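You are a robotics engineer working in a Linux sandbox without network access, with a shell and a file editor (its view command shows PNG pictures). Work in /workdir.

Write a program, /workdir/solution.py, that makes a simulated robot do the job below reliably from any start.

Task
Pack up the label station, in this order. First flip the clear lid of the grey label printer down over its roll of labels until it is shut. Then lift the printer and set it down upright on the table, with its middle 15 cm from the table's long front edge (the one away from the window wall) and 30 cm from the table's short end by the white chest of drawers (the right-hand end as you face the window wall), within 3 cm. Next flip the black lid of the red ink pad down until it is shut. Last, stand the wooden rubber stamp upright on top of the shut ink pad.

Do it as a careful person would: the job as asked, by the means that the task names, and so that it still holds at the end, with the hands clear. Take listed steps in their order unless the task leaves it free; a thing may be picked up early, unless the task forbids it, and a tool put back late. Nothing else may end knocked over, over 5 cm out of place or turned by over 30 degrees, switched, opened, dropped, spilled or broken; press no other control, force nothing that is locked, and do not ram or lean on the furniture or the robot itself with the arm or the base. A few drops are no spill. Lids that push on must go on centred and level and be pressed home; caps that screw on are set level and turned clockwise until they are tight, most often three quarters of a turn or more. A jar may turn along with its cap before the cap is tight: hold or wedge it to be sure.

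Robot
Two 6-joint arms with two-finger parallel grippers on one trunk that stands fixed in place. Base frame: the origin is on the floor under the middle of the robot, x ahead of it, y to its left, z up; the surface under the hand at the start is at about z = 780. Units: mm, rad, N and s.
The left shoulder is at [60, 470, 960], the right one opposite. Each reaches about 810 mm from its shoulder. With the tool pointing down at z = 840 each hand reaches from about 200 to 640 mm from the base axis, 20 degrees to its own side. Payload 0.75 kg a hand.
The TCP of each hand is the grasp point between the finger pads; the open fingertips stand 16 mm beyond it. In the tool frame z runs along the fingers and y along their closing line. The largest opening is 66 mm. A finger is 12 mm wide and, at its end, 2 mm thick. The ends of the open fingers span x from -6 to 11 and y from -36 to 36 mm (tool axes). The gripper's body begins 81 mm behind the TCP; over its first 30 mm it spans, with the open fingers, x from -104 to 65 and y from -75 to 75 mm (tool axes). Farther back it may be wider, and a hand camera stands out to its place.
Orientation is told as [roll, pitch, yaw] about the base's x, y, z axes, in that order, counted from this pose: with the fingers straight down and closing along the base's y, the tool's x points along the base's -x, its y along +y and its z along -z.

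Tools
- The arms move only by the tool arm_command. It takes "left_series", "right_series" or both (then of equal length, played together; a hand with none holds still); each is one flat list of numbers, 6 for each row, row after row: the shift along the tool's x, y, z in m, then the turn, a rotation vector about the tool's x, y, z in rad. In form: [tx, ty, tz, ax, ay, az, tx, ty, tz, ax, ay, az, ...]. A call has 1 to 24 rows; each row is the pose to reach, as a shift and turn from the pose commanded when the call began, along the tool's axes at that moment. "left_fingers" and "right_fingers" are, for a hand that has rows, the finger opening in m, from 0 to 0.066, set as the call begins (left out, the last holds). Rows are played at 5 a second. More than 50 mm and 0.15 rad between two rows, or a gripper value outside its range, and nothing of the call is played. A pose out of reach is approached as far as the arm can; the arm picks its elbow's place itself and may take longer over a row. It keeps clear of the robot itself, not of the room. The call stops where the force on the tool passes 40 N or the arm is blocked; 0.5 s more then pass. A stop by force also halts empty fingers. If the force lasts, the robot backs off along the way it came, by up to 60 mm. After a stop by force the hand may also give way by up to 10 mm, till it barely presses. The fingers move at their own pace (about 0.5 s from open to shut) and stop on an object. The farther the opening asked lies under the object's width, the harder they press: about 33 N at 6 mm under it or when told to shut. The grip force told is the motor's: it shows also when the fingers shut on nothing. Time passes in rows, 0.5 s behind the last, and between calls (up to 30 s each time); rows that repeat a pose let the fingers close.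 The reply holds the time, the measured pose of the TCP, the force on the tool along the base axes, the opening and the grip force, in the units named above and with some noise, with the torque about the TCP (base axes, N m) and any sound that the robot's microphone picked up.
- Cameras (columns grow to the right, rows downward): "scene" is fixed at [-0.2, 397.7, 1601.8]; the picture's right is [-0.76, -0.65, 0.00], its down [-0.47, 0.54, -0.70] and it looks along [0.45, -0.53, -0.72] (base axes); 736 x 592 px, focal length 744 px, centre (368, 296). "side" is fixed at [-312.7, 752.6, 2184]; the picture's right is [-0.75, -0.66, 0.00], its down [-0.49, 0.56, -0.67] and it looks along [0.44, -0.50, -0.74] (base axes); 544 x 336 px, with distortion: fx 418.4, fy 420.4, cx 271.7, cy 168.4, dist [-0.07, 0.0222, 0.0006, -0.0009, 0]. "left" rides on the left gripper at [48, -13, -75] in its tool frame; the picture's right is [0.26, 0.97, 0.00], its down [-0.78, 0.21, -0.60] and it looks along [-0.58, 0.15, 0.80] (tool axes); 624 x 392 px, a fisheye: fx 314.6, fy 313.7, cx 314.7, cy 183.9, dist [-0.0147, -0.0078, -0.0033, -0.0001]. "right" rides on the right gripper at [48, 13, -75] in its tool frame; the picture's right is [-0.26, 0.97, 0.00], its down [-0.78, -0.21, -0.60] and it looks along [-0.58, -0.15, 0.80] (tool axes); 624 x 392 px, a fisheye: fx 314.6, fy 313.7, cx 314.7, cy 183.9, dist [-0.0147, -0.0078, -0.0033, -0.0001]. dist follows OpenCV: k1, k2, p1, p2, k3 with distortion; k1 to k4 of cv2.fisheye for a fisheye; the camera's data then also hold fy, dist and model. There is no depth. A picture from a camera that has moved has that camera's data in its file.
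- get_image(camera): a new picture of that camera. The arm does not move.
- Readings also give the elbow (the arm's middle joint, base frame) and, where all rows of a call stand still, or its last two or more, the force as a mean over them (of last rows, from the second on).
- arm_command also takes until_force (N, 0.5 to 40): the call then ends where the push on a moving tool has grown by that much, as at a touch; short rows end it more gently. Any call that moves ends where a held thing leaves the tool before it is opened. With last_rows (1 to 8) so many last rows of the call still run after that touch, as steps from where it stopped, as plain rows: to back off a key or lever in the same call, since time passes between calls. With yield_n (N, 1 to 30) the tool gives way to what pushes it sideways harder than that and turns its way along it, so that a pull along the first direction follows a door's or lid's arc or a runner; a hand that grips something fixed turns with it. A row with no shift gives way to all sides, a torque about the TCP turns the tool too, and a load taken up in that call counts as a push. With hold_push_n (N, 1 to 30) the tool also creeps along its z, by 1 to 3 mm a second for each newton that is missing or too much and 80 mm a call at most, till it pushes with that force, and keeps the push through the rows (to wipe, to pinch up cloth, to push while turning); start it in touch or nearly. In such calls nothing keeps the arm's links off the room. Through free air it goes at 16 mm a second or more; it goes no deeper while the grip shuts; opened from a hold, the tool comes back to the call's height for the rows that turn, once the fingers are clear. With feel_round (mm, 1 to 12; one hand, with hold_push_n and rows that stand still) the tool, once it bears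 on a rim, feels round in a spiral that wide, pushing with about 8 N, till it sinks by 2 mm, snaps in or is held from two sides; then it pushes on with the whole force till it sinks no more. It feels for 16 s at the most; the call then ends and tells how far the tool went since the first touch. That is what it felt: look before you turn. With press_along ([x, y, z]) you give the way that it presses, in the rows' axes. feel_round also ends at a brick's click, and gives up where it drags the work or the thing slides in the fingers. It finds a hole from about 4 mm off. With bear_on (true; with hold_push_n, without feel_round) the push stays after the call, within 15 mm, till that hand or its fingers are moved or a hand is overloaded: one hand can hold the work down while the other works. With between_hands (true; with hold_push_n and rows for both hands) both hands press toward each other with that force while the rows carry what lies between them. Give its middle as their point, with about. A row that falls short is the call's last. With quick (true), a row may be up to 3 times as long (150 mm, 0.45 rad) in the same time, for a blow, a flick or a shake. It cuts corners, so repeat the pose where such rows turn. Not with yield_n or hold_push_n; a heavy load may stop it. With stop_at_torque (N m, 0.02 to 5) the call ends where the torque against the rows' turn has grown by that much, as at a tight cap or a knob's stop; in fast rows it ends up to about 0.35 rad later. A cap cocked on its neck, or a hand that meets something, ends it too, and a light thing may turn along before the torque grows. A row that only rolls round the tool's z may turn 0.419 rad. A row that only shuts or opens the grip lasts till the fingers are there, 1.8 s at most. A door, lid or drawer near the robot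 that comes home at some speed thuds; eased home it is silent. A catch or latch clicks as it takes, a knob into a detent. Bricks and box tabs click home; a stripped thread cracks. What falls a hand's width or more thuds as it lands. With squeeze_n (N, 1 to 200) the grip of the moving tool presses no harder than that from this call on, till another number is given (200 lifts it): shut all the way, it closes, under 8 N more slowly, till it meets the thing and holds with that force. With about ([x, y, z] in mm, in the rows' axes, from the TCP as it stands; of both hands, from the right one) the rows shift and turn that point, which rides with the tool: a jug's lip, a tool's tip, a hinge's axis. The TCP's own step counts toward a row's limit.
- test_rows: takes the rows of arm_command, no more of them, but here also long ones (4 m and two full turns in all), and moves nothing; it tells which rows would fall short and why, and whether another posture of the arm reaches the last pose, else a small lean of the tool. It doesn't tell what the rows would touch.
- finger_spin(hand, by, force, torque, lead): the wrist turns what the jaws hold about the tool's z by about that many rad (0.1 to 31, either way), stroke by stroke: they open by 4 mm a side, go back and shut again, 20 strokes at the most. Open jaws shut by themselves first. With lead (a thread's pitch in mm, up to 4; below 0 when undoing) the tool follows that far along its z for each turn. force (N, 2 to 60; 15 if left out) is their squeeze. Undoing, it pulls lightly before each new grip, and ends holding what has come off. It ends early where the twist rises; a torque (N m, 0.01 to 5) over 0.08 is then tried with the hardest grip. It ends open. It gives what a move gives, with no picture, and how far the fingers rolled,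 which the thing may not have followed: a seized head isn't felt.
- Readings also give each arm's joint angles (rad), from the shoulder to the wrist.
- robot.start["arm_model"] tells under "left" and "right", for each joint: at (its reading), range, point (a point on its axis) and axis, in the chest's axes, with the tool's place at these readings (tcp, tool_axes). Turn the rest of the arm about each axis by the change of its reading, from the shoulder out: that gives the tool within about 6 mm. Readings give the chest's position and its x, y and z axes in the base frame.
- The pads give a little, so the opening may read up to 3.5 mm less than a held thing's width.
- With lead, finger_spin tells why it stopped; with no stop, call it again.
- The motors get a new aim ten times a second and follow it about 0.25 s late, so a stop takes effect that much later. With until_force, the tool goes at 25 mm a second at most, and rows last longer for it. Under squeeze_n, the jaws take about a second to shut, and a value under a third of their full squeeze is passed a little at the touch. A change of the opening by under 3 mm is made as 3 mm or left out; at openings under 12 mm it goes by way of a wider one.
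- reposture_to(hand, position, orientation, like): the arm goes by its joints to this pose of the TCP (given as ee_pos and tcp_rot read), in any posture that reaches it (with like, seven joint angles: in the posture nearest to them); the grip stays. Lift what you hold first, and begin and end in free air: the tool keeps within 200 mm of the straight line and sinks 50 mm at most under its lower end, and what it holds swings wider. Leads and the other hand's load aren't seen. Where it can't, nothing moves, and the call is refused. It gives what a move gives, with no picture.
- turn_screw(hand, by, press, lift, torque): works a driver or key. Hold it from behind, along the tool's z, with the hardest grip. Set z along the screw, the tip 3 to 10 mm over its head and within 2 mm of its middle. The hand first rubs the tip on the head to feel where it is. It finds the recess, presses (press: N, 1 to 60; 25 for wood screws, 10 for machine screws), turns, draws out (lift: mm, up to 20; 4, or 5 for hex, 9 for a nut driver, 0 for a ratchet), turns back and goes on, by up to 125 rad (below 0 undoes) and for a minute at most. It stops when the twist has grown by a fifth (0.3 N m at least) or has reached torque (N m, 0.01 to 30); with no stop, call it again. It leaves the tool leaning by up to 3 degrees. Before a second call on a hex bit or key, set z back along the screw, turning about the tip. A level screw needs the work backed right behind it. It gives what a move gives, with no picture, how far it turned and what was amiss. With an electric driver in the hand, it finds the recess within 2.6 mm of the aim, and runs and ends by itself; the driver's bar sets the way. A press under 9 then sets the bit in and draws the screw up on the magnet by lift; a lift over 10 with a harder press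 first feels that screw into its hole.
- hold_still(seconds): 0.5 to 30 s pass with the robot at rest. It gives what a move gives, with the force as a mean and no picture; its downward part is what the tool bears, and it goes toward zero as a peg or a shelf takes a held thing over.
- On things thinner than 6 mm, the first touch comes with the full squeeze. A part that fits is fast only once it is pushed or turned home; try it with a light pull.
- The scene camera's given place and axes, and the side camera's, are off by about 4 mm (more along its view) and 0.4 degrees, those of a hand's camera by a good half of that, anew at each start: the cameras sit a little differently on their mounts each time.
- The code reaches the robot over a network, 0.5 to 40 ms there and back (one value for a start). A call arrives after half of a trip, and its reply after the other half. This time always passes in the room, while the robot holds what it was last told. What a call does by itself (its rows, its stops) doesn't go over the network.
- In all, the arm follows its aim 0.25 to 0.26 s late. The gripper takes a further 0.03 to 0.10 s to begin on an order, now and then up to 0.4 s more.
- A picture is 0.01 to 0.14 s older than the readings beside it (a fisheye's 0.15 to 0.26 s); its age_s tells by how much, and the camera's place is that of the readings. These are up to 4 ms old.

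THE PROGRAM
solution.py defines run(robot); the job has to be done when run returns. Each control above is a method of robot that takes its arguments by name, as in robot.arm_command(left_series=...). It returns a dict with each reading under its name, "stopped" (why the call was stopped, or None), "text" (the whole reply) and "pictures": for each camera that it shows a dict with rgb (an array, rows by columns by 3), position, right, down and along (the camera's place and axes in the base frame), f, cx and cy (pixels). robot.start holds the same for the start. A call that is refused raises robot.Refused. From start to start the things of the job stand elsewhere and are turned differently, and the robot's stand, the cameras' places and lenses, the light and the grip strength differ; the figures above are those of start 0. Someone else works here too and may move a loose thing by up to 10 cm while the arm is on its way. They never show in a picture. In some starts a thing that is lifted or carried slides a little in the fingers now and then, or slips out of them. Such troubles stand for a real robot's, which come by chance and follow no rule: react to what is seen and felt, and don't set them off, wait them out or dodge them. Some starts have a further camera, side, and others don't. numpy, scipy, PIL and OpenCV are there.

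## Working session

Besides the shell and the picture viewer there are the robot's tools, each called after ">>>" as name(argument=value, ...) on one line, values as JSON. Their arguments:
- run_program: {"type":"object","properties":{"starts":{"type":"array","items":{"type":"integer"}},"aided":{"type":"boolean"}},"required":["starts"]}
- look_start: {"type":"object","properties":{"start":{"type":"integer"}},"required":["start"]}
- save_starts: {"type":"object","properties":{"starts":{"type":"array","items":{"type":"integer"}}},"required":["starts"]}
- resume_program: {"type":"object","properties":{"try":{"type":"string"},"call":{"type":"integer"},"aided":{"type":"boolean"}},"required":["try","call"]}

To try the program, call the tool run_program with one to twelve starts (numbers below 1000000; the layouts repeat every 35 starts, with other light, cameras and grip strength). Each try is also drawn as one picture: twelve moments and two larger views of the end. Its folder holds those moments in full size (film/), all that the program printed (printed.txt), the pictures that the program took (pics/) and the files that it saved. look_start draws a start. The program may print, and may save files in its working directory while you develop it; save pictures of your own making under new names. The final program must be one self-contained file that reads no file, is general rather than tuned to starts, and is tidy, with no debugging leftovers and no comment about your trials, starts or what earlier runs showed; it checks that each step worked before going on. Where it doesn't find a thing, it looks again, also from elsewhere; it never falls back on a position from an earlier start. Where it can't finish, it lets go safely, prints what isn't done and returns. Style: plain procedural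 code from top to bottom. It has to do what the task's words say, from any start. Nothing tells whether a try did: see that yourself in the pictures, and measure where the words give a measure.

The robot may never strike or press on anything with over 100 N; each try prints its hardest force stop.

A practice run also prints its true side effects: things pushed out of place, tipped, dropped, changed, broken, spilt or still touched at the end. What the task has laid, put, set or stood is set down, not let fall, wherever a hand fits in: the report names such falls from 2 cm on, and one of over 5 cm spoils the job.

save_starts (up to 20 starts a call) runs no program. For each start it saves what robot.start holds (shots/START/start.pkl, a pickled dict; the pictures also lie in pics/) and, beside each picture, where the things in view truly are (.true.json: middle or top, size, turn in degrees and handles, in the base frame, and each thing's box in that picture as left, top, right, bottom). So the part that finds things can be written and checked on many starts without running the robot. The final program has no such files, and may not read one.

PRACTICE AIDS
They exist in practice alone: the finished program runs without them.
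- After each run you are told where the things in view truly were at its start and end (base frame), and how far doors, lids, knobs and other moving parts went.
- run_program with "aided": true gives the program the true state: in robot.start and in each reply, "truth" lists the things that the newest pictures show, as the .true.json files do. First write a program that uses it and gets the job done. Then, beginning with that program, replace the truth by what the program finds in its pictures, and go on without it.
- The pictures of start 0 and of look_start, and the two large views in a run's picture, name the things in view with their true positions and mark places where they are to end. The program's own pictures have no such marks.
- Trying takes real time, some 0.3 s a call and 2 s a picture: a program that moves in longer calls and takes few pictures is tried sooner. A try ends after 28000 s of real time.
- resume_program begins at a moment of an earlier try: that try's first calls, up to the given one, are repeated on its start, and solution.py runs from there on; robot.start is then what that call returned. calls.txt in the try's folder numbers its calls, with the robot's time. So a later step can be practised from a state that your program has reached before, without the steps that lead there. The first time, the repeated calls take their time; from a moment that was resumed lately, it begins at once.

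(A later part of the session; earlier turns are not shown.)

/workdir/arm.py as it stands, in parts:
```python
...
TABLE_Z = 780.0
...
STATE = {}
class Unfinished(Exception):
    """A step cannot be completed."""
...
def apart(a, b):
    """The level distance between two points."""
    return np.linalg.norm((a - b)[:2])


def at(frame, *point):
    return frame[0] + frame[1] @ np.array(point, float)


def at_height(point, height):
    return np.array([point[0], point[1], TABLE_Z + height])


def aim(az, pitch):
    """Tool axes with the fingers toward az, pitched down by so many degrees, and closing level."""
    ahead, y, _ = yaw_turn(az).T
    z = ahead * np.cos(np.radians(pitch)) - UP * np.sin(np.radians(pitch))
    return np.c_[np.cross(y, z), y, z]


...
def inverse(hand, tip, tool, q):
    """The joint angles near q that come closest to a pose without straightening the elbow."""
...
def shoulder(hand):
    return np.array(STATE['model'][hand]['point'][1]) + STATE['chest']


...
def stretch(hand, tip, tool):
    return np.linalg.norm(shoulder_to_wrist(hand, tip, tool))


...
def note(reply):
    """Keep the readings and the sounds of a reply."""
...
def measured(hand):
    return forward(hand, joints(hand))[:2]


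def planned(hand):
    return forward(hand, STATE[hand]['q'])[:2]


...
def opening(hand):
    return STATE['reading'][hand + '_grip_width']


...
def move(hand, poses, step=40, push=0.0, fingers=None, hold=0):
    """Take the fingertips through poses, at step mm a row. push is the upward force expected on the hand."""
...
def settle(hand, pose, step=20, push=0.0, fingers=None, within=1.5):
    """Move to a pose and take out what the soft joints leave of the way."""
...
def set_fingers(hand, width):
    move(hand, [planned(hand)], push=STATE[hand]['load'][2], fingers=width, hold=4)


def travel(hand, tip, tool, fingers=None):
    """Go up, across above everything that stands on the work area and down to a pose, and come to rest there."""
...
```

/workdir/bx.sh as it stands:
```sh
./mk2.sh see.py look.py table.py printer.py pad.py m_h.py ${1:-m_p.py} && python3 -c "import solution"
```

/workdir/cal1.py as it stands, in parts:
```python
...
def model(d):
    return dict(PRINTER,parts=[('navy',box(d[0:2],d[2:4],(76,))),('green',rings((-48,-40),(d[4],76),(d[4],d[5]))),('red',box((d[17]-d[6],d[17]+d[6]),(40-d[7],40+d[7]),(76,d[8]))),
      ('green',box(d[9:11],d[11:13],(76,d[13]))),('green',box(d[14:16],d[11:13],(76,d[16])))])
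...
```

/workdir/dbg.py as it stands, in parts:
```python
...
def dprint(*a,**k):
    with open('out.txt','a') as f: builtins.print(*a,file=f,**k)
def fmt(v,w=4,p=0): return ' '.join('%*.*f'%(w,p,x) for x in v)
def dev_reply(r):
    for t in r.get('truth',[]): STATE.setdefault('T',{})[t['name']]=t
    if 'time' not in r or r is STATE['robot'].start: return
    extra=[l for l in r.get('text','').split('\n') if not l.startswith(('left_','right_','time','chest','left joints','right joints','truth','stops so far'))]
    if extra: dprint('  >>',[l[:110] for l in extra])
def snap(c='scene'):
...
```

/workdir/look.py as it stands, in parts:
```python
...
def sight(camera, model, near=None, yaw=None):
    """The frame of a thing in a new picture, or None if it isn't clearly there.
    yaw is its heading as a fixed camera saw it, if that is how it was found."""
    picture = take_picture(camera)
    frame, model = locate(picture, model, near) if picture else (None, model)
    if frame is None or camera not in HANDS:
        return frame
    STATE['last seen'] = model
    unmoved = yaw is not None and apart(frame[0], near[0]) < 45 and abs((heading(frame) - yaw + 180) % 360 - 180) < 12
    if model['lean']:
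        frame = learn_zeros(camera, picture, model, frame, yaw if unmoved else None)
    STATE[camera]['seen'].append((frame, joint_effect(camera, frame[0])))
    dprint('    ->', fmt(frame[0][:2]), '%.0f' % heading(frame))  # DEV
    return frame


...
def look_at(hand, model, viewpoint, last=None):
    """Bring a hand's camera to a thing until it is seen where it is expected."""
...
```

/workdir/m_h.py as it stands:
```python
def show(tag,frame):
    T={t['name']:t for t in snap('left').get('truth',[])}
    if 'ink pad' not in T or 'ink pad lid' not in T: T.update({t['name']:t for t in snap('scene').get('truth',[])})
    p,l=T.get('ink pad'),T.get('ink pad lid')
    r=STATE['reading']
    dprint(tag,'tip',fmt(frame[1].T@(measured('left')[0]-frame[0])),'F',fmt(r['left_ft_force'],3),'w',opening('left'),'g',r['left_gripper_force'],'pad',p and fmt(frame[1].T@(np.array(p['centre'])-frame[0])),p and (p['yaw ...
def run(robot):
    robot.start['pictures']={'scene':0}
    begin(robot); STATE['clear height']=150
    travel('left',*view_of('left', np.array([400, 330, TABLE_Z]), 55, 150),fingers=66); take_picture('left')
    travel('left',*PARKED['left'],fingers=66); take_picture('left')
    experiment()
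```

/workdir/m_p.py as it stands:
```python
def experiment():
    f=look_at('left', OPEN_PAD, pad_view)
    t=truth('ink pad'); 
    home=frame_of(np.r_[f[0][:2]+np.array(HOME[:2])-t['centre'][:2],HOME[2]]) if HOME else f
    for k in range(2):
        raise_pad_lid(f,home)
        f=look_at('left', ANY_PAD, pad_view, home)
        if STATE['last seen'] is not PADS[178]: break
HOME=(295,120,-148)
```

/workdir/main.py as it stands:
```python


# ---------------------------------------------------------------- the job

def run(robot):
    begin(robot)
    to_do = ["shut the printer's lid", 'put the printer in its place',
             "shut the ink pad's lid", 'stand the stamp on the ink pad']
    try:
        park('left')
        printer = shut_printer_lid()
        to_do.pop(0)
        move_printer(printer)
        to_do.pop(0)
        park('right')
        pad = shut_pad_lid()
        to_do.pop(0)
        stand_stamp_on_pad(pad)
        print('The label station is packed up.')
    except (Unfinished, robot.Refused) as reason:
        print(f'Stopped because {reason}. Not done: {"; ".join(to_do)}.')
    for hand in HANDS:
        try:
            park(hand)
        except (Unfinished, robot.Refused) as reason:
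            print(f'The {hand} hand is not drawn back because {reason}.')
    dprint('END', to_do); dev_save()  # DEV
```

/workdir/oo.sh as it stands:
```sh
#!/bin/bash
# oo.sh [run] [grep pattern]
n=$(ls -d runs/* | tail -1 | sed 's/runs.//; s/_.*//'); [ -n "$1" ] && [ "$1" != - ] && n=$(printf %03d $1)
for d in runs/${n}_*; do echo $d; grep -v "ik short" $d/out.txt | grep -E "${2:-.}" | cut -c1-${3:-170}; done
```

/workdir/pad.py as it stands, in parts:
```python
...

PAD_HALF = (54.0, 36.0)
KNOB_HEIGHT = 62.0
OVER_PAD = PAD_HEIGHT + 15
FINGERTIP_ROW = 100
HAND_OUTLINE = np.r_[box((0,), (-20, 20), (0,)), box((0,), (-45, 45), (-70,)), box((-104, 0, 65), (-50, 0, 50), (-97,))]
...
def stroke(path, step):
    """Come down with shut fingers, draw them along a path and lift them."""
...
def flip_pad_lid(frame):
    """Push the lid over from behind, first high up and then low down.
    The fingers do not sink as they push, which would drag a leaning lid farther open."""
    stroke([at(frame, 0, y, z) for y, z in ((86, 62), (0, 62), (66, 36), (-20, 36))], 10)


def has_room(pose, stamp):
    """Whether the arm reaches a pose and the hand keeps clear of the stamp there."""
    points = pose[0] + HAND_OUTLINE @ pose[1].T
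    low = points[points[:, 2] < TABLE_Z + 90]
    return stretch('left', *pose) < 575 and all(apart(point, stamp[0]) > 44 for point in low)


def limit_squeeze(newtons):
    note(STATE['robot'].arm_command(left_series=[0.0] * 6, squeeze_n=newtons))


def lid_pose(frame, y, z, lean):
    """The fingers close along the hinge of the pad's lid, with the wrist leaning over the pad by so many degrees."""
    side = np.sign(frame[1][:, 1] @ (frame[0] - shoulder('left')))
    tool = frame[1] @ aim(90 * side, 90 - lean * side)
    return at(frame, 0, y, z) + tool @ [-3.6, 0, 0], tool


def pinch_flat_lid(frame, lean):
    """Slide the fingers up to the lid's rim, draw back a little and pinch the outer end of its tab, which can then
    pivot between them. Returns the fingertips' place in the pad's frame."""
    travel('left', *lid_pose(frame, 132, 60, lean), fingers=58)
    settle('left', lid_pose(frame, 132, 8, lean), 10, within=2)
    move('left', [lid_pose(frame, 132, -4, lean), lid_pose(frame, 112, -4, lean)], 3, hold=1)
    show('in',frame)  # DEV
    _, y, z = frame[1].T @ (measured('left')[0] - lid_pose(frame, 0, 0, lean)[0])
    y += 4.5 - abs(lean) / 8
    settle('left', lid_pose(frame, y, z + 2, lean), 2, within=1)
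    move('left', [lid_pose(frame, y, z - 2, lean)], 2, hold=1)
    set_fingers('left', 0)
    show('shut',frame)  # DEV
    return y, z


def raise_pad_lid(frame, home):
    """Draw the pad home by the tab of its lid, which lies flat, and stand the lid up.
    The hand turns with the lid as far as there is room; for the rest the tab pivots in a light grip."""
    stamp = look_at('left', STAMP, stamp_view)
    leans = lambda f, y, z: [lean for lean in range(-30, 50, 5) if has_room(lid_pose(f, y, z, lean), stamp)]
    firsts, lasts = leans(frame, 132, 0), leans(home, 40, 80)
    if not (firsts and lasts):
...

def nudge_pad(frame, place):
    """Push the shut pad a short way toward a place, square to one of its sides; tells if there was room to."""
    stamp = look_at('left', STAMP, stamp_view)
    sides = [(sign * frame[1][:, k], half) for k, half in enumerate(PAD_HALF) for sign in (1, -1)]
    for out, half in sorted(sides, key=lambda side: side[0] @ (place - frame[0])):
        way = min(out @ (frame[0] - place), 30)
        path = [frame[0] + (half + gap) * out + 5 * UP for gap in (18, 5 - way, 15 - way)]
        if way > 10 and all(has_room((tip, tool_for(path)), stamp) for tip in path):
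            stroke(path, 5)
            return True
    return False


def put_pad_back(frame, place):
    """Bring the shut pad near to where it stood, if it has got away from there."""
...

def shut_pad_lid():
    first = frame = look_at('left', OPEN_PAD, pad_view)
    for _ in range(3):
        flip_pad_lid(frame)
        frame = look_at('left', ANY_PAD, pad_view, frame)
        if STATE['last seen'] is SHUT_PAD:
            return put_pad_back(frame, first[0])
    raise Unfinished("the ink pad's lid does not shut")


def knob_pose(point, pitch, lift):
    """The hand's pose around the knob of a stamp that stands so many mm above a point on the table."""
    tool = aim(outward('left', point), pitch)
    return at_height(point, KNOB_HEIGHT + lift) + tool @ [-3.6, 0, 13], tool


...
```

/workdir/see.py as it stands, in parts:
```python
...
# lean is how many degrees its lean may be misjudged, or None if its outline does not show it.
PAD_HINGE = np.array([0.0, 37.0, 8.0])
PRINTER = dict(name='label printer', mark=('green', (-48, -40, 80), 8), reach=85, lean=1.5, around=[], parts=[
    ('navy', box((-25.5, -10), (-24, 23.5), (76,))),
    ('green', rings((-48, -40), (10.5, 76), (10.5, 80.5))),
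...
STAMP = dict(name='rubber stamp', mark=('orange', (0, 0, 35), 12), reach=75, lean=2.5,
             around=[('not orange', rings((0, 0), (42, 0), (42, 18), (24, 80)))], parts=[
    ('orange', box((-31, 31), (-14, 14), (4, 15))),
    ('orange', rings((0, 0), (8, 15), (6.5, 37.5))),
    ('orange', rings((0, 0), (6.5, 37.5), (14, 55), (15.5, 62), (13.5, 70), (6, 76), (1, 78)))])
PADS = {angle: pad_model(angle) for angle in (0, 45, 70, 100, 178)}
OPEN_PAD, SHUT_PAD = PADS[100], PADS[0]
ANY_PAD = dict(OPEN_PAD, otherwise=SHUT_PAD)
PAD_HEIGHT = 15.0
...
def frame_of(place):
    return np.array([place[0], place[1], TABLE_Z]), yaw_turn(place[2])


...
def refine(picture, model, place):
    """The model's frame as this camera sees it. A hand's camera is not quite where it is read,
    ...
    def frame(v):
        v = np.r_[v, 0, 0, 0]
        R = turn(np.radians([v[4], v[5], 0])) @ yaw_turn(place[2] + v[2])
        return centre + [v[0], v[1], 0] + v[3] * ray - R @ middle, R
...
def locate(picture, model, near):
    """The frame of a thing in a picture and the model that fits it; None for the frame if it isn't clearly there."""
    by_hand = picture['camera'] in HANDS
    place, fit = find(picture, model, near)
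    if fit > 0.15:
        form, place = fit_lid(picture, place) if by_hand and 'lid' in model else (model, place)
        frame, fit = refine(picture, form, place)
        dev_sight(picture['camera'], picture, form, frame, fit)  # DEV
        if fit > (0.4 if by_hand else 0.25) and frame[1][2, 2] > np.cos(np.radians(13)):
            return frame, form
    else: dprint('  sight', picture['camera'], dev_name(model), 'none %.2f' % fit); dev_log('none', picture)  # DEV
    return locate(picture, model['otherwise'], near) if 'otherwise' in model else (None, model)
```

```bash
cd /workdir && ./oo.sh | grep -v mount | tail -32
```

```text
  t136 scene stamp   q0.94 at  294  272  780 yaw -150 lean 0.0 | true  287  280 yaw 30 tilt 0
  t139 left  stamp   q0.89 at  288  290  777 yaw -150 lean 1.5 | true  287  280 yaw 30 tilt 0 zero -0.1  0.0  0.0 -2.9  2.3 -0.2
    ->  286  289 -150
  t141 left  stamp   q0.96 at  287  289  778 yaw -151 lean 1.2 | true  287  280 yaw 30 tilt 0 zero -0.0 -0.0 -0.0 -2.8  2.4 -0.5
    ->  285  288 -151
leans [-5, 0, 5, 10, 15, 20, 25, 30, 35, 40, 45] [-30, -25, -20, -15, -10, -5, 0, 5, 10, 15, 20, 25, 30, 35, 40, 45] -5 50
in tip    2  122    3 F  15 -25  -1 w 58.0 g 0.1 pad    4    9    7 (-163.0, 0) lid 178.0
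shut tip   -5  125    2 F  14 -13  12 w 30.9 g 32.4 pad    3    8    7 (-162.0, 0) lid 178.0
home tip   -1  118    3 F   8 -11  -7 w 30.9 g 33.0 pad    8   -1    7 (-145.0, 0) lid 178.0
pivot tip    0   95   54 F  14 -21  -5 w 31.7 g 2.8 pad    7   -4    7 (-146.0, 1) lid 138.6
  >> ["left hand out of reach, approached as far as the arm can: row 16 (row 16: the arm can't take that pose from th"]
swing tip   -3   33   84 F  10 -11  -2 w 31.9 g 2.9 pad    1  -23    7 (-143.0, 0) lid 98.4
open tip   -4   32   85 F   3  -8  -7 w 57.9 g 0.1 pad    3  -25    7 (-145.0, 0) lid 178.0
up tip   -5   31  131 F   0   0 -11 w 57.9 g 0.0 pad    3  -25    7 (-145.0, 0) lid 178.0
  t194 left  pad     q0.94 at  285  159  780 yaw -145 lean 0.9 lid 178/178 | true  282  151 yaw -145 tilt 0 zero -0.0 -0.0 -0.1 -2.6  2.5 -0.6
    ->  284  160 -145
  t196 left  pad     q0.90 at  284  159  780 yaw -145 lean 2.6 lid 178/178 | true  282  151 yaw -145 tilt 0 zero -0.0 -0.0 -0.1 -2.5  2.7 -0.6
    ->  282  163 -145
  t196 scene stamp   q0.93 at  294  272  780 yaw -150 lean 0.0 | true  287  280 yaw 30 tilt 0
  t199 left  stamp   q0.86 at  284  292  778 yaw -150 lean 1.5 | true  287  280 yaw 30 tilt 0 zero -0.0 -0.1 -0.1 -2.7  3.4 -0.6
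    ->  283  291 -150
  t201 left  stamp   q0.96 at  283  291  778 yaw -151 lean 1.6 | true  287  280 yaw 30 tilt 0 zero -0.0 -0.1 -0.2 -2.6  3.4 -0.7
    ->  283  290 -151
leans [-15, -10, -5, 0, 5, 10, 15, 20, 25, 30, 35, 40, 45] [-30, -25, -20, -15, -10, -5, 0, 5, 10, 15, 20, 25, 30, 35, 40, 45] -15 60
in tip    1  122    4 F  17 -23   1 w 57.9 g 0.1 pad    6    9    7 (-145.0, 0) lid 178.0
shut tip  -10  124    4 F  -9  18   7 w 0.0 g 25.4 pad    1    6    7 (-133.0, 0) lid 178.0
open tip    4   92    6 F -12   9   8 w 57.2 g 0.0 pad   -0  -29    7 (-135.0, 0) lid 178.0
up tip   -7   89  123 F   0   0  -9 w 58.0 g 0.1 pad   -1  -29    7 (-134.0, 0) lid 178.0
  t243 left  pad     q0.94 at  283  167  780 yaw -134 lean 2.0 lid 178/178 | true  283  157 yaw -134 tilt 0 zero -0.0 -0.1 -0.2 -2.4  3.3 -0.7
    ->  280  166 -134
  t246 left  pad     q0.90 at  281  166  779 yaw -134 lean 2.7 lid 178/178 | true  283  157 yaw -134 tilt 0 zero -0.0 -0.1 -0.2 -2.0  3.5 -0.8
    ->  277  167 -134
```

```bash
cd /workdir && sed -i 's/l\[:110\] for l in extra/l[:260] for l in extra/' dbg.py && python3 - <<'E'
s=open('pad.py').read()
old=s[s.index('def has_room'):s.index('def nudge_pad')]
new='''def has_room(pose, stamp):
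    """Whether the arm takes a pose with its elbow and wrist bent, and the hand keeps clear of the stamp there."""
    points = pose[0] + HAND_OUTLINE @ pose[1].T
    low = points[points[:, 2] < TABLE_Z + 90]
    bent = stretch('left', *pose) < 575 and inverse('left', *pose, STATE['left']['q'])[4] > 0.25
    return bent and all(apart(point, stamp[0]) > 44 for point in low)


def limit_squeeze(newtons):
    note(STATE['robot'].arm_command(left_series=[0.0] * 6, squeeze_n=newtons))


def lid_pose(frame, y, z, lean):
    """The fingers close along the hinge of the pad's lid, with the wrist leaning over the pad by so many degrees."""
    side = np.sign(frame[1][:, 1] @ (frame[0] - shoulder('left')))
    tool = frame[1] @ aim(90 * side, 90 - lean * side)
    return at(frame, 0, y, z) + tool @ [-3.6, 0, 0], tool


def free_leans(frame, y, z, stamp):
    leans = [lean for lean in range(-30, 55, 5) if has_room(lid_pose(frame, y, z, lean), stamp)]
    if not leans:
        raise Unfinished("the ink pad's lid lies flat where the hand has no room to raise it")
    return leans


def pinch_flat_lid(frame, lean, width, gap):
    """Slide the fingers over the table up to the lid's rim, draw them back by a gap and shut them on its tab.
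    Returns the height at which they feel the table."""
    travel('left', *lid_pose(frame, 132, 30, lean), fingers=width)
    settle('left', lid_pose(frame, 132, 8, lean), 10, within=2)
    move('left', [lid_pose(frame, 132, -4, lean), lid_pose(frame, 112, -4, lean)], 3, hold=1)
    show('in',frame)  # DEV
    _, y, z = frame[1].T @ (measured('left')[0] - lid_pose(frame, 0, 0, lean)[0])
    settle('left', lid_pose(frame, y + gap, z + 2, lean), 2, within=1)
    move('left', [lid_pose(frame, y + gap, z - 1, lean)], 2, hold=1)
    set_fingers('left', 0)
    show('shut',frame)  # DEV
    return z


def let_go_of_lid(height):
    set_fingers('left', 44)
    limit_squeeze(200)
    tip, tool = planned('left')
    move('left', [(at_height(tip, height), tool)], 12)


def raise_pad_lid(frame, home):
    """Draw the pad home by the tab of its lid, which lies flat, and raise the lid until it leans over the pad.
    At first the tab's outer end pivots in a light grip; then the hand turns with it as far as there is room."""
    stamp = look_at('left', STAMP, stamp_view)
    lean = min(free_leans(frame, 132, 0, stamp), key=abs)
    last = max(free_leans(home, 25, 78, stamp))
    first = min(free_leans(home, 132, 0, stamp), key=lambda lean: abs(lean - min(0, last - 60)))
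    dprint('leans', lean, first, last)  # DEV
    z = pinch_flat_lid(frame, lean, 58, 0)
    if 28 < opening('left') < 34:
        move('left', [lid_pose(home, 113, z + 2, lean)], 6)
        show('home',home)  # DEV
        let_go_of_lid(25)
        z = pinch_flat_lid(home, first, 40, 4.5 - abs(first) / 8)
    if 28 < opening('left') < 34:
        arc = lambda angle, r, lean: lid_pose(home, 37 + r * np.cos(angle), z + 2 + r * np.sin(angle), lean)
        move('left', [arc(0, 80, first)], 3)
        limit_squeeze(1)
        move('left', [arc(angle, 80, first) for angle in np.linspace(0.1, 0.6, 6)], 5)
        show('pivot',home)  # DEV
        move('left', [arc(*p) for p in np.linspace((0.6, 80, first), (1.5, 76, last), 16)], 5)
        show('swing',home)  # DEV
        move('left', [arc(angle, 74, last) for angle in np.linspace(1.6, 2.1, 6)], 5)
        show('over',home)  # DEV
    let_go_of_lid(125)
    show('up',home)  # DEV


'''
s=s.replace(old,new)
open('pad.py','w').write(s)
E
./bx.sh
```

```text
(no output)
```

>>> resume_program(try="077_start5016", call=74, aided=true)

```text
start 5016: the program ran to its end; ended at 284 s after 101 calls; force stops 0; side effects: none; picture: runs/083_start5016/film.png
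truly, at the start (base frame, mm): printer lid middle [464.0, -26.0, 890.0], turned to 105.0 degrees (shut 0.0, open 105.0); label printer middle [316.0, -26.0, 820.0], turned -90.0 degrees; sorting table top [656.0, 257.0, 780.0], turned -90.0 degrees; ink pad lid middle [320.0, 79.0, 822.0], turned to 100.3 degrees (shut 0.0, open 178.0); rubber stamp middle [287.0, 280.0, 819.0], turned 30.0 degrees; ink pad middle [295.0, 120.0, 787.0], turned -148.0 degrees; printer power switch middle [267.0, 14.0, 859.0], turned to -12.0 degrees (shut -12.0, open 12.0); printer lid latch middle [303.0, -71.0, 864.0], slid to -0.0 (shut 0.0, open 6.0); label roll middle [360.0, -26.0, 828.0], turned 0.0 degrees; print key middle [268.0, -66.0, 858.0], slid to -0.0 (shut 0.0, open 3.0); mailing bag middle [615.0, 241.0, 793.0], turned -164.0 degrees
truly, at the end (base frame, mm): printer lid middle [423.0, -248.0, 868.0], turned to 0.3 degrees (shut 0.0, open 105.0); label printer middle [368.0, -248.0, 820.0], turned -90.0 degrees; sorting table top [656.0, 257.0, 780.0], turned -90.0 degrees; ink pad lid middle [337.0, 70.0, 784.0], turned to 178.0 degrees (shut 0.0, open 178.0); rubber stamp middle [287.0, 280.0, 819.0], turned 30.0 degrees; ink pad middle [297.0, 130.0, 787.0], turned -146.0 degrees; printer lid latch middle [355.0, -293.0, 864.0], slid to -0.0 (shut 0.0, open 6.0); print key middle [320.0, -288.0, 858.0], slid to -0.0 (shut 0.0, open 3.0); printer power switch middle [319.0, -208.0, 859.0], turned to -12.0 degrees (shut -12.0, open 12.0); label roll middle [429.0, -245.0, 828.0], turned -180.0 degrees; mailing bag middle [615.0, 241.0, 793.0], turned -164.0 degrees; delivery card middle [580.0, -260.0, 780.0], turned -90.0 degrees
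truly, parts that move: printer lid turns from 0 (shut) to 105 (open) degrees: 105 at the start, 0.3 to 105 on the way, 0.3 at the end; ink pad lid turns from 0 (shut) to 178 (open) degrees: 100.3 at the start, 100.3 to 178 on the way, 178 at the end; printer power switch turns from -12 (shut) to 12 (open) degrees: -12 at the start, -12 to -12 on the way, -12 at the end; printer lid latch slides from 0 (shut) to 6 (open) mm: -0 at the start, -0 to -0 on the way, -0 at the end; print key slides from 0 (shut) to 3 (open) mm: -0 at the start, -0 to -0 on the way, -0 at the end; parcel scale tare button slides from 0 (shut) to 2 (open) mm: -0 at the start, -0 to -0 on the way, -0 at the end
```

```bash
cd /workdir && ./oo.sh - . 280 | grep -v -E 'mount|stamp|->' | tail -32
```

```text
runs/083_start5016
  t130 scene pad     q0.77 at  370  152  780 yaw -163 lean 0.0 lid 100/178 | true  363  160 yaw -163 tilt 0
  t134 left  pad     q0.85 at  364  149  785 yaw -163 lean 3.8 lid 178/178 | true  363  160 yaw -163 tilt 0 zero  0.0  0.0  0.0  0.0  0.0  0.0
  t136 left  pad     q0.85 at  367  168  783 yaw -163 lean 2.2 lid 178/178 | true  363  160 yaw -163 tilt 0 zero -0.1  0.1  0.1 -2.5  1.4  0.1
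leans 0 -5 30
in tip    3  120    1 F  14 -22  -1 w 57.9 g 0.1 pad    7    7    7 (-164.0, 0) lid 178.0
shut tip    0  121    1 F  -1   2   7 w 30.9 g 33.3 pad    6    6    7 (-162.0, 0) lid 178.0
home tip   -2  116    1 F  16 -21  -6 w 30.9 g 33.1 pad    6   -3    7 (-147.0, 0) lid 178.0
in tip    1  120    2 F  16 -23  -3 w 40.0 g 0.1 pad    6   -3    7 (-147.0, 0) lid 178.0
shut tip   -3  123   -0 F   5  -7   8 w 0.0 g 26.0 pad    6   -3    7 (-147.0, 0) lid 178.0
up tip   -1  122  121 F  -0  -0  -8 w 44.5 g 0.0 pad    6   -3    7 (-147.0, 0) lid 178.0
  t211 left  pad     q0.92 at  301  139  780 yaw -147 lean 2.4 lid 178/178 | true  295  132 yaw -147 tilt 0 zero -0.1  0.1 -0.1 -2.9  2.0 -0.2
leans 0 -5 30
in tip    1  121    3 F  15 -21  -1 w 58.0 g 0.0 pad    8    6    7 (-147.0, 0) lid 178.0
shut tip    0  122    3 F  -0   0   5 w 30.9 g 33.1 pad    8    4    7 (-145.0, 0) lid 178.0
home tip   -3  116    5 F -13  18   2 w 30.9 g 32.9 pad    6   -0    9 (-146.0, 0) lid 178.0
in tip    2  121    3 F  16 -24  -2 w 39.9 g 0.1 pad    6   -0    7 (-146.0, 0) lid 178.0
shut tip   -6  125    3 F  -4   8   6 w 0.0 g 26.0 pad    6   -0    7 (-146.0, 0) lid 178.0
up tip   -1  124  121 F   0   1 -10 w 43.6 g 0.2 pad    6   -0    7 (-146.0, 0) lid 178.0
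  t284 left  pad     q0.92 at  300  140  781 yaw -146 lean 2.2 lid 178/178 | true  297  130 yaw -146 tilt 0 zero -0.1  0.0 -0.2 -2.7  2.8 -0.0
```

```bash
cd /workdir && python3 - <<'E'
s=open('pad.py').read()
old=s[s.index('def pinch_flat_lid'):s.index('def let_go_of_lid')]
new='''def pinch_flat_lid(frame, lean, width, gap):
    """Feel for the table, bring the fingers up to the lid's rim, draw them back by a gap and shut them on its tab.
    Returns where they then are in the pad's frame."""
    here = lambda: frame[1].T @ (measured('left')[0] - lid_pose(frame, 0, 0, lean)[0])
    travel('left', *lid_pose(frame, 132, 30, lean), fingers=width)
    settle('left', lid_pose(frame, 132, 8, lean), 10, within=2)
    move('left', [lid_pose(frame, 132, -7, lean)], 3, hold=1)
    z = here()[2]
    show('table',frame)  # DEV
    settle('left', lid_pose(frame, 130, z + 3, lean), 3, within=1)
    move('left', [lid_pose(frame, 108, z + 3, lean)], 4, hold=1)
    show('in',frame)  # DEV
    y = here()[1] + gap
    settle('left', lid_pose(frame, y, z + 3, lean), 2, within=1)
    move('left', [lid_pose(frame, y, z - 1, lean)], 2, hold=1)
    set_fingers('left', 0)
    show('shut',frame)  # DEV
    return y, z


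'''
s=s.replace(old,new)
s=s.replace("    z = pinch_flat_lid(frame, lean, 58, 0)","    y, z = pinch_flat_lid(frame, lean, 58, 0)")
s=s.replace("        z = pinch_flat_lid(home,","        y, z = pinch_flat_lid(home,")
s=s.replace("lid_pose(home, 113, z + 2, lean)","lid_pose(home, 118, z + 2, lean)")
s=s.replace("lid_pose(home, 37 + r * np.cos(angle)","lid_pose(home, y - 80 + r * np.cos(angle)")
open('pad.py','w').write(s)
E
./bx.sh
```

```text
(no output)
```

>>> resume_program(try="077_start5016", call=74, aided=true)

```text
start 5016: the program ran to its end; ended at 322 s after 142 calls; force stops 0; side effects: ink pad was pushed out of place; picture: runs/084_start5016/film.png
truly, at the start (base frame, mm): printer lid middle [464.0, -26.0, 890.0], turned to 105.0 degrees (shut 0.0, open 105.0); label printer middle [316.0, -26.0, 820.0], turned -90.0 degrees; sorting table top [656.0, 257.0, 780.0], turned -90.0 degrees; ink pad lid middle [320.0, 79.0, 822.0], turned to 100.3 degrees (shut 0.0, open 178.0); rubber stamp middle [287.0, 280.0, 819.0], turned 30.0 degrees; ink pad middle [295.0, 120.0, 787.0], turned -148.0 degrees; printer power switch middle [267.0, 14.0, 859.0], turned to -12.0 degrees (shut -12.0, open 12.0); printer lid latch middle [303.0, -71.0, 864.0], slid to -0.0 (shut 0.0, open 6.0); label roll middle [360.0, -26.0, 828.0], turned 0.0 degrees; print key middle [268.0, -66.0, 858.0], slid to -0.0 (shut 0.0, open 3.0); mailing bag middle [615.0, 241.0, 793.0], turned -164.0 degrees
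truly, at the end (base frame, mm): printer lid middle [423.0, -248.0, 868.0], turned to 0.3 degrees (shut 0.0, open 105.0); label printer middle [368.0, -248.0, 820.0], turned -90.0 degrees; sorting table top [656.0, 257.0, 780.0], turned -90.0 degrees; ink pad lid middle [286.0, 152.0, 784.0], turned to 178.0 degrees (shut 0.0, open 178.0); rubber stamp middle [281.0, 302.0, 819.0], turned 3.0 degrees; ink pad middle [248.0, 214.0, 787.0], turned -148.0 degrees; printer lid latch middle [355.0, -293.0, 864.0], slid to -0.0 (shut 0.0, open 6.0); print key middle [320.0, -288.0, 858.0], slid to -0.0 (shut 0.0, open 3.0); printer power switch middle [319.0, -208.0, 859.0], turned to -12.0 degrees (shut -12.0, open 12.0); label roll middle [429.0, -245.0, 828.0], turned -180.0 degrees; delivery card middle [580.0, -260.0, 780.0], turned -90.0 degrees; mailing bag middle [615.0, 241.0, 793.0], turned -164.0 degrees
truly, parts that move: printer lid turns from 0 (shut) to 105 (open) degrees: 105 at the start, 0.3 to 105 on the way, 0.3 at the end; ink pad lid turns from 0 (shut) to 178 (open) degrees: 100.3 at the start, 100.3 to 178 on the way, 178 at the end; printer power switch turns from -12 (shut) to 12 (open) degrees: -12 at the start, -12 to -12 on the way, -12 at the end; printer lid latch slides from 0 (shut) to 6 (open) mm: -0 at the start, -0 to -0 on the way, -0 at the end; print key slides from 0 (shut) to 3 (open) mm: -0 at the start, -0 to -0 on the way, -0 at the end; parcel scale tare button slides from 0 (shut) to 2 (open) mm: -0 at the start, -0 to -0 on the way, -0 at the end
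```

```bash
cd /workdir && ./oo.sh - . 280 | grep -v -E 'mount|stamp|->' | tail -32
```

```text
runs/084_start5016
  t130 scene pad     q0.77 at  370  152  780 yaw -163 lean 0.0 lid 100/178 | true  363  160 yaw -163 tilt 0
  t134 left  pad     q0.85 at  364  149  785 yaw -163 lean 3.6 lid 178/178 | true  363  160 yaw -163 tilt 0 zero  0.0  0.0  0.0  0.0  0.0  0.0
  t136 left  pad     q0.87 at  368  167  780 yaw -163 lean 1.3 lid 178/178 | true  363  160 yaw -163 tilt 0 zero -0.1  0.2  0.2 -2.5  1.2  0.1
leans 0 -5 30
table tip   -2  137    1 F   4  -5  12 w 57.7 g 0.0 pad    4    7    7 (-163.0, 0) lid 178.0
in tip   -1  115    3 F  16 -21  -5 w 58.0 g 0.0 pad    3    1    7 (-163.0, 0) lid 178.0
shut tip   -2  112    1 F   4  -2   8 w 30.9 g 33.2 pad    5   -4    7 (-161.0, 0) lid 178.0
home tip   -2  116    1 F  -9  13   2 w 30.9 g 32.4 pad    6   -0    8 (-146.0, 1) lid 178.0
table tip    1  134    1 F  -5   7  14 w 39.8 g 0.0 pad    7   -1    7 (-146.0, 0) lid 178.0
in tip    0  114    4 F  15 -24  -5 w 39.9 g 0.0 pad    7   -1    7 (-146.0, 0) lid 178.0
shut tip   -2  116    1 F   6  -6  10 w 30.9 g 33.6 pad    7   -2    7 (-146.0, 0) lid 178.0
pivot tip    2  101   42 F  14 -21  -6 w 31.6 g 3.2 pad    7   -7    8 (-147.0, 2) lid 151.5
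swing tip    2   38   76 F   9 -14  -3 w 31.7 g 2.9 pad    3  -39    7 (-147.0, 0) lid 114.3
over tip    3   -5   64 F   9 -12  -5 w 31.7 g 3.1 pad    1 -100    7 (-148.0, 0) lid 130.0
up tip    2   -4  118 F  -0  -0 -12 w 43.7 g 0.0 pad    1 -100    7 (-148.0, 0) lid 178.0
  t229 left  pad     q0.47 at  246  220  782 yaw -148 lean 2.9 lid 178/178 | true  245  214 yaw -148 tilt 0 zero -0.1  0.1 -0.1 -2.4  2.1 -0.2
  t232 left  pad     q0.91 at  245  214  780 yaw -149 lean 3.0 lid 178/178 | true  245  214 yaw -148 tilt 0 zero  0.0  0.1 -0.0 -1.5  1.7 -0.4
leans 0 -5 30
table tip    1  135    1 F  -2   2  23 w 57.6 g 0.1 pad   -0    3    7 (-148.0, 0) lid 178.0
in tip    0  115    5 F   9 -16  -6 w 57.7 g 0.1 pad   -1    0    7 (-149.0, 0) lid 178.0
shut tip   -6  113    1 F   6  -1  10 w 30.9 g 32.9 pad   -2   -3    7 (-147.0, 0) lid 178.0
home tip    1  117    1 F -13  20   4 w 30.9 g 33.2 pad    5    1    8 (-145.0, 1) lid 178.0
table tip    0  137    1 F   6  -8  16 w 39.9 g 0.0 pad    5    1    7 (-145.0, 0) lid 178.0
in tip    1  115    6 F  15 -25  -5 w 39.9 g 0.1 pad    5    0    7 (-146.0, 0) lid 178.0
shut tip   -2  118    2 F  -2   3   8 w 30.9 g 33.6 pad    5   -1    7 (-144.0, 0) lid 177.9
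pivot tip    0  101   43 F  14 -22  -6 w 31.9 g 2.9 pad    4   -5    7 (-146.0, 0) lid 146.1
swing tip    0   40   78 F   8 -14  -3 w 31.7 g 2.7 pad   -0  -33    7 (-146.0, 0) lid 110.7
over tip    1   -3   65 F   8 -13  -5 w 31.7 g 2.5 pad   -2  -98    7 (-148.0, 0) lid 129.5
up tip   -1   -4  120 F   1   0 -10 w 43.7 g 0.0 pad   -2  -98    7 (-148.0, 0) lid 178.0
  t319 left  pad     q0.47 at  245  219  783 yaw -148 lean 2.1 lid 178/178 | true  248  214 yaw -148 tilt 0 zero  0.1  0.1 -0.2 -1.7  2.4 -1.2
  t322 left  pad     q0.90 at  244  214  781 yaw -149 lean 2.9 lid 178/178 | true  248  214 yaw -148 tilt 0 zero  0.2  0.1 -0.1 -1.3  2.1 -1.3
```

```bash
cd /workdir && python3 - <<'E'
s=open('pad.py').read()
old=s[s.index("        arc = lambda angle, r, lean"):s.index("    let_go_of_lid(125)")]
new='''        def folded(base, lid, lean):
            angles = np.radians([base, lid])
            return lid_pose(home, y - 150 + [71, 79] @ np.cos(angles), z + 2 + [71, 79] @ np.sin(angles), lean)
        move('left', [folded(0, 0, first)], 3)
        limit_squeeze(1)
        for a,b in ((0,20),(20,40),(40,60)):  # DEV
            move('left', [folded(angle, angle, first) for angle in np.linspace(a, b, 4)[1:]], 6)  # DEV
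            show('tip%d'%b,home)  # DEV
        limit_squeeze(200)
        set_fingers('left', 0)
        show('firm',home)  # DEV
        move('left', [folded(*p) for p in np.linspace((60, 60, first), (0, 60 + last - first, last), 16)], 6, hold=1)
        show('fold',home)  # DEV
'''
s=s.replace(old,new)
s=s.replace("    limit_squeeze(200)\n    tip, tool","    tip, tool")
s=s.replace("    set_fingers('left', 44)\n","    set_fingers('left', 44)\n    show('open',frame_of([0,0,0]))  # DEV\n")
open('pad.py','w').write(s)
E
sed -i 's/for k in range(2)/for k in range(1)/' m_p.py; ./bx.sh
```

```text
(no output)
```

>>> resume_program(try="077_start5016", call=74, aided=true)

```text
start 5016: the program ran to its end; ended at 250 s after 88 calls; force stops 0; side effects: none; picture: runs/085_start5016/film.png
truly, at the start (base frame, mm): printer lid middle [464.0, -26.0, 890.0], turned to 105.0 degrees (shut 0.0, open 105.0); label printer middle [316.0, -26.0, 820.0], turned -90.0 degrees; sorting table top [656.0, 257.0, 780.0], turned -90.0 degrees; ink pad lid middle [320.0, 79.0, 822.0], turned to 100.3 degrees (shut 0.0, open 178.0); rubber stamp middle [287.0, 280.0, 819.0], turned 30.0 degrees; ink pad middle [295.0, 120.0, 787.0], turned -148.0 degrees; printer power switch middle [267.0, 14.0, 859.0], turned to -12.0 degrees (shut -12.0, open 12.0); printer lid latch middle [303.0, -71.0, 864.0], slid to -0.0 (shut 0.0, open 6.0); label roll middle [360.0, -26.0, 828.0], turned 0.0 degrees; print key middle [268.0, -66.0, 858.0], slid to -0.0 (shut 0.0, open 3.0); mailing bag middle [615.0, 241.0, 793.0], turned -164.0 degrees
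truly, at the end (base frame, mm): printer lid middle [423.0, -248.0, 868.0], turned to 0.3 degrees (shut 0.0, open 105.0); label printer middle [368.0, -248.0, 820.0], turned -90.0 degrees; sorting table top [656.0, 257.0, 780.0], turned -90.0 degrees; ink pad lid middle [313.0, 103.0, 824.0], turned to 81.0 degrees (shut 0.0, open 178.0); rubber stamp middle [287.0, 280.0, 819.0], turned 30.0 degrees; ink pad middle [292.0, 132.0, 787.0], turned -144.0 degrees; printer lid latch middle [355.0, -293.0, 864.0], slid to -0.0 (shut 0.0, open 6.0); print key middle [320.0, -288.0, 858.0], slid to -0.0 (shut 0.0, open 3.0); printer power switch middle [319.0, -208.0, 859.0], turned to -12.0 degrees (shut -12.0, open 12.0); label roll middle [429.0, -245.0, 828.0], turned -180.0 degrees; mailing bag middle [615.0, 241.0, 793.0], turned -164.0 degrees; delivery card middle [580.0, -260.0, 780.0], turned -90.0 degrees
truly, parts that move: printer lid turns from 0 (shut) to 105 (open) degrees: 105 at the start, 0.3 to 105 on the way, 0.3 at the end; ink pad lid turns from 0 (shut) to 178 (open) degrees: 100.3 at the start, 81 to 178 on the way, 81 at the end; printer power switch turns from -12 (shut) to 12 (open) degrees: -12 at the start, -12 to -12 on the way, -12 at the end; printer lid latch slides from 0 (shut) to 6 (open) mm: -0 at the start, -0 to -0 on the way, -0 at the end; print key slides from 0 (shut) to 3 (open) mm: -0 at the start, -0 to -0 on the way, -0 at the end; parcel scale tare button slides from 0 (shut) to 2 (open) mm: -0 at the start, -0 to -0 on the way, -0 at the end
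```

```bash
cd /workdir && ./oo.sh - . 280 | grep -v -E 'mount|stamp|->' | tail -32
```

```text
runs/085_start5016
  t130 scene pad     q0.77 at  370  152  780 yaw -163 lean 0.0 lid 100/178 | true  363  160 yaw -163 tilt 0
  t134 left  pad     q0.85 at  365  149  783 yaw -162 lean 4.2 lid 178/178 | true  363  160 yaw -163 tilt 0 zero  0.0  0.0  0.0  0.0  0.0  0.0
  t136 left  pad     q0.87 at  362  167  780 yaw -164 lean 2.1 lid 178/178 | true  363  160 yaw -163 tilt 0 zero -0.0  0.0  0.1 -2.0  2.2 -0.4
leans 0 -5 30
table tip   -1  137    3 F  -3   4  11 w 57.7 g 0.0 pad    4    9    7 (-163.0, 0) lid 178.0
in tip    0  111    5 F  15 -22  -5 w 58.0 g 0.1 pad    2   -1    7 (-164.0, 0) lid 178.0
shut tip   -2  111    3 F  -1   2   5 w 30.9 g 32.8 pad    2   -2    7 (-163.0, 0) lid 178.0
home tip   -2  122    7 F -12  19   1 w 30.9 g 32.9 pad    3    8   11 (-147.0, 1) lid 178.0
open tip  363   29    7 F  -4   6   5 w 43.9 g 0.0 pad  298  124    7 (-147.0, 0) lid 178.0
table tip    1  135    3 F  -5   8  14 w 39.8 g 0.1 pad    4    7    7 (-147.0, 0) lid 178.0
in tip   -0  112    5 F  15 -25  -5 w 39.9 g 0.1 pad    4   -1    7 (-148.0, 0) lid 178.0
shut tip   -2  116    3 F   4  -5   9 w 30.9 g 33.1 pad    4   -1    7 (-147.0, 0) lid 178.0
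tip20 tip   -0  105   52 F  14 -21  -5 w 31.9 g 3.5 pad    5    0   12 (-147.0, 9) lid 157.0
tip40 tip    1   80   97 F  13 -20  -4 w 31.9 g 2.4 pad    6   -8   28 (-147.0, 40) lid 178.0
tip60 tip    0   40  130 F  12 -19  -0 w 31.9 g 3.7 pad    7  -17   34 (-145.0, 61) lid 178.0
firm tip    1   40  131 F  11 -17  -2 w 30.4 g 33.2 pad    7  -17   34 (-145.0, 61) lid 177.7
fold tip    2   30   88 F   7 -12   1 w 30.4 g 32.8 pad    6   -3    8 (-144.0, 2) lid 81.7
open tip  312  107   87 F   5  -8   0 w 44.5 g 0.1 pad  292  132    7 (-144.0, 0) lid 81.0
up tip   -0   28  121 F   0  -2 -11 w 44.5 g 0.0 pad    5   -3    7 (-144.0, 0) lid 81.0
  t225 left  pad     q0.82 at  297  134  770 yaw -142 lean 21.5 lid 100/81 | true  292  132 yaw -144 tilt 0 zero  0.0 -0.0 -0.2 -2.6  2.5 -0.6
  t225 left  pad     q0.84 at  301  135  766 yaw -143 lean 21.2 lid 100/81 | true  292  132 yaw -144 tilt 0 zero  0.0 -0.0 -0.2 -2.6  2.5 -0.6
  t225 scene pad     q0.45 at  298  125  780 yaw -142 lean 0.0 lid 100/81 | true  292  132 yaw -144 tilt 0
  t229 left  pad     q0.85 at  298  134  769 yaw -143 lean 21.7 lid 100/81 | true  292  132 yaw -144 tilt 0 zero  0.0 -0.0 -0.2 -2.6  2.5 -0.6
  t229 left  pad     q0.77 at  288  143  792 yaw -141 lean 13.0 lid 70/81 | true  292  132 yaw -144 tilt 0 zero  0.0 -0.0 -0.2 -2.6  2.5 -0.6
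  t235 scene pad     q0.44 at  298  125  780 yaw -143 lean 0.0 lid 100/81 | true  292  132 yaw -144 tilt 0
  t239 left  pad     q0.86 at  299  134  769 yaw -143 lean 21.9 lid 100/81 | true  292  132 yaw -144 tilt 0 zero  0.0 -0.0 -0.2 -2.6  2.5 -0.6
  t239 left  pad     q0.77 at  290  143  792 yaw -139 lean 15.2 lid 70/81 | true  292  132 yaw -144 tilt 0 zero  0.0 -0.0 -0.2 -2.6  2.5 -0.6
  t244 left  pad     q0.50 at  290  139  764 yaw -145 lean 1.7 lid 100/81 | true  292  132 yaw -144 tilt 0 zero  0.0 -0.0 -0.2 -2.6  2.5 -0.6
  t247 left  pad     q0.78 at  281  137  796 yaw -142 lean 9.8 lid 70/81 | true  292  132 yaw -144 tilt 0 zero  0.0  0.1 -0.4 -1.1  2.3 -1.0
  t250 left  pad     q0.84 at  297  116  768 yaw -143 lean 23.2 lid 100/81 | true  292  132 yaw -144 tilt 0 zero  0.1  0.5 -0.0 -1.1 -0.1 -0.9
  t250 left  pad     q0.75 at  287  126  793 yaw -142 lean 7.9 lid 70/81 | true  292  132 yaw -144 tilt 0 zero  0.1  0.5 -0.0 -1.1 -0.1 -0.9
```

```bash
cd /workdir && python3 - <<'E'
s=open('see.py').read()
s=s.replace("for angle in (0, 45, 70, 100, 178)}","for angle in (0, 45, 70, 85, 100, FLAT)}")
s=s.replace("PAD_HINGE = np.array([0.0, 37.0, 8.0])\n","PAD_HINGE = np.array([0.0, 37.0, 8.0])\nFLAT = 178\n")
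s=s.replace("ANY_PAD = dict(OPEN_PAD, otherwise=SHUT_PAD)","ANY_PAD = dict(OPEN_PAD, lean=None, otherwise=SHUT_PAD)")
s=s.replace('''        frame, fit = refine(picture, form, place)
''','''        form = dict(form, lean=model['lean'] and form['lean'])
        frame, fit = refine(picture, form, place)
''')
open('see.py','w').write(s)
s=open('look.py').read()
s=s.replace("    STATE['last seen'] = model\n","    STATE['lid angle'] = model.get('lid')\n")
open('look.py','w').write(s)
s=open('pad.py').read()
old=s[s.index('def let_go_of_lid'):s.index('def nudge_pad')]
new='''def holds_lid():
    return 28 < opening('left') < 34


def let_go_of_lid(height):
    set_fingers('left', 44)
    tip, tool = planned('left')
    move('left', [(at_height(tip, height), tool)], 12)


def fold_pad(frame, y, z, first, swing):
    """Tip the flat pad up on its far edge while the tab pivots in a light grip. Then hold the tab firmly and
    lay the base down again; as the hand leans from its first angle by a swing, the lid comes past upright."""
    def pose(base, lid, lean):
        angles = np.radians([base, lid])
        return lid_pose(frame, y + PAD_LINKS @ (np.cos(angles) - 1), z + 2 + PAD_LINKS @ np.sin(angles), lean)
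    tilt = min(102 - swing, 78)
    move('left', [pose(0, 0, first)], 3)
    limit_squeeze(1)
    move('left', [pose(angle, angle, first) for angle in np.linspace(0, tilt, 12)], 7)
    show('tilt',frame)  # DEV
    limit_squeeze(200)
    set_fingers('left', 0)
    if holds_lid():
        move('left', [pose(*p) for p in np.linspace((tilt, tilt, first), (0, tilt + swing, first + swing), 16)], 7, hold=1)
    show('fold',frame)  # DEV


def raise_flat_lid(frame, home):
    """Draw the pad home by the tab of its lid, which has fallen right back, and stand the lid up."""
    stamp = look_at('left', STAMP, stamp_view)
    last = max(free_leans(home, 25, 78, stamp))
    first = min(free_leans(home, 132, 0, stamp), key=lambda lean: abs(lean - min(0, last - 40)))
    lean = min(free_leans(frame, 132, 0, stamp), key=abs)
    dprint('leans', lean, first, last)  # DEV
    y, z = pinch_flat_lid(frame, lean, 58, 0)
    if holds_lid():
        move('left', [lid_pose(home, 120, z + 1, lean)], 6)
        let_go_of_lid(25)
        y, z = pinch_flat_lid(home, first, 40, 4.5 - abs(first) / 8)
    if holds_lid():
        fold_pad(home, y, z, first, min(last - first, 45))
    let_go_of_lid(125)
    show('up',home)  # DEV


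'''
s=s.replace(old,new)
s=s.replace("PAD_HALF = (54.0, 36.0)\n","PAD_HALF = (54.0, 36.0)\nPAD_LINKS = np.array([71.0, 79.0])  # from the far edge to the hinge, and from there to the lid's tab\n")
old=s[s.index('def shut_pad_lid'):s.index('def knob_pose')]
new='''def shut_pad_lid():
    home = frame = look_at('left', OPEN_PAD, pad_view)
    for _ in range(6):
        if STATE['lid angle'] == FLAT:
            raise_flat_lid(frame, home)
            frame = home
        else:
            flip_pad_lid(frame)
        frame = look_at('left', ANY_PAD, pad_view, frame)
        if STATE['lid angle'] == 0:
            return put_pad_back(frame, home[0])
    raise Unfinished("the ink pad's lid does not shut")


'''
s=s.replace(old,new)
open('pad.py','w').write(s)
# move show() to dbg
h=open('m_h.py').read()
show=h[:h.index('def run')].replace("def show(tag,frame):\n","def show(tag,frame):\n    if 'T' not in STATE: return dprint(tag,'tip',fmt(frame[1].T@(measured('left')[0]-frame[0])),'w',opening('left'))\n")
open('dbg.py','a').write(show)
open('m_h.py','w').write(h[h.index('def run'):])
m=open('main.py').read()
m=m.replace("        pad = shut_pad_lid()\n","        f=look_at('left', OPEN_PAD, pad_view); stroke([at(f,0,y,z) for y,z in ((10,64),(70,64),(92,50))],8)\n        pad = shut_pad_lid()\n")
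open('m_flat.py','w').write(m)
E
grep -n "last seen" *.py | grep -v -E "^(solution|final)"; ./b.sh m_flat.py
```

```text
m_p.py:8:        if STATE['last seen'] is not PADS[178]: break
```

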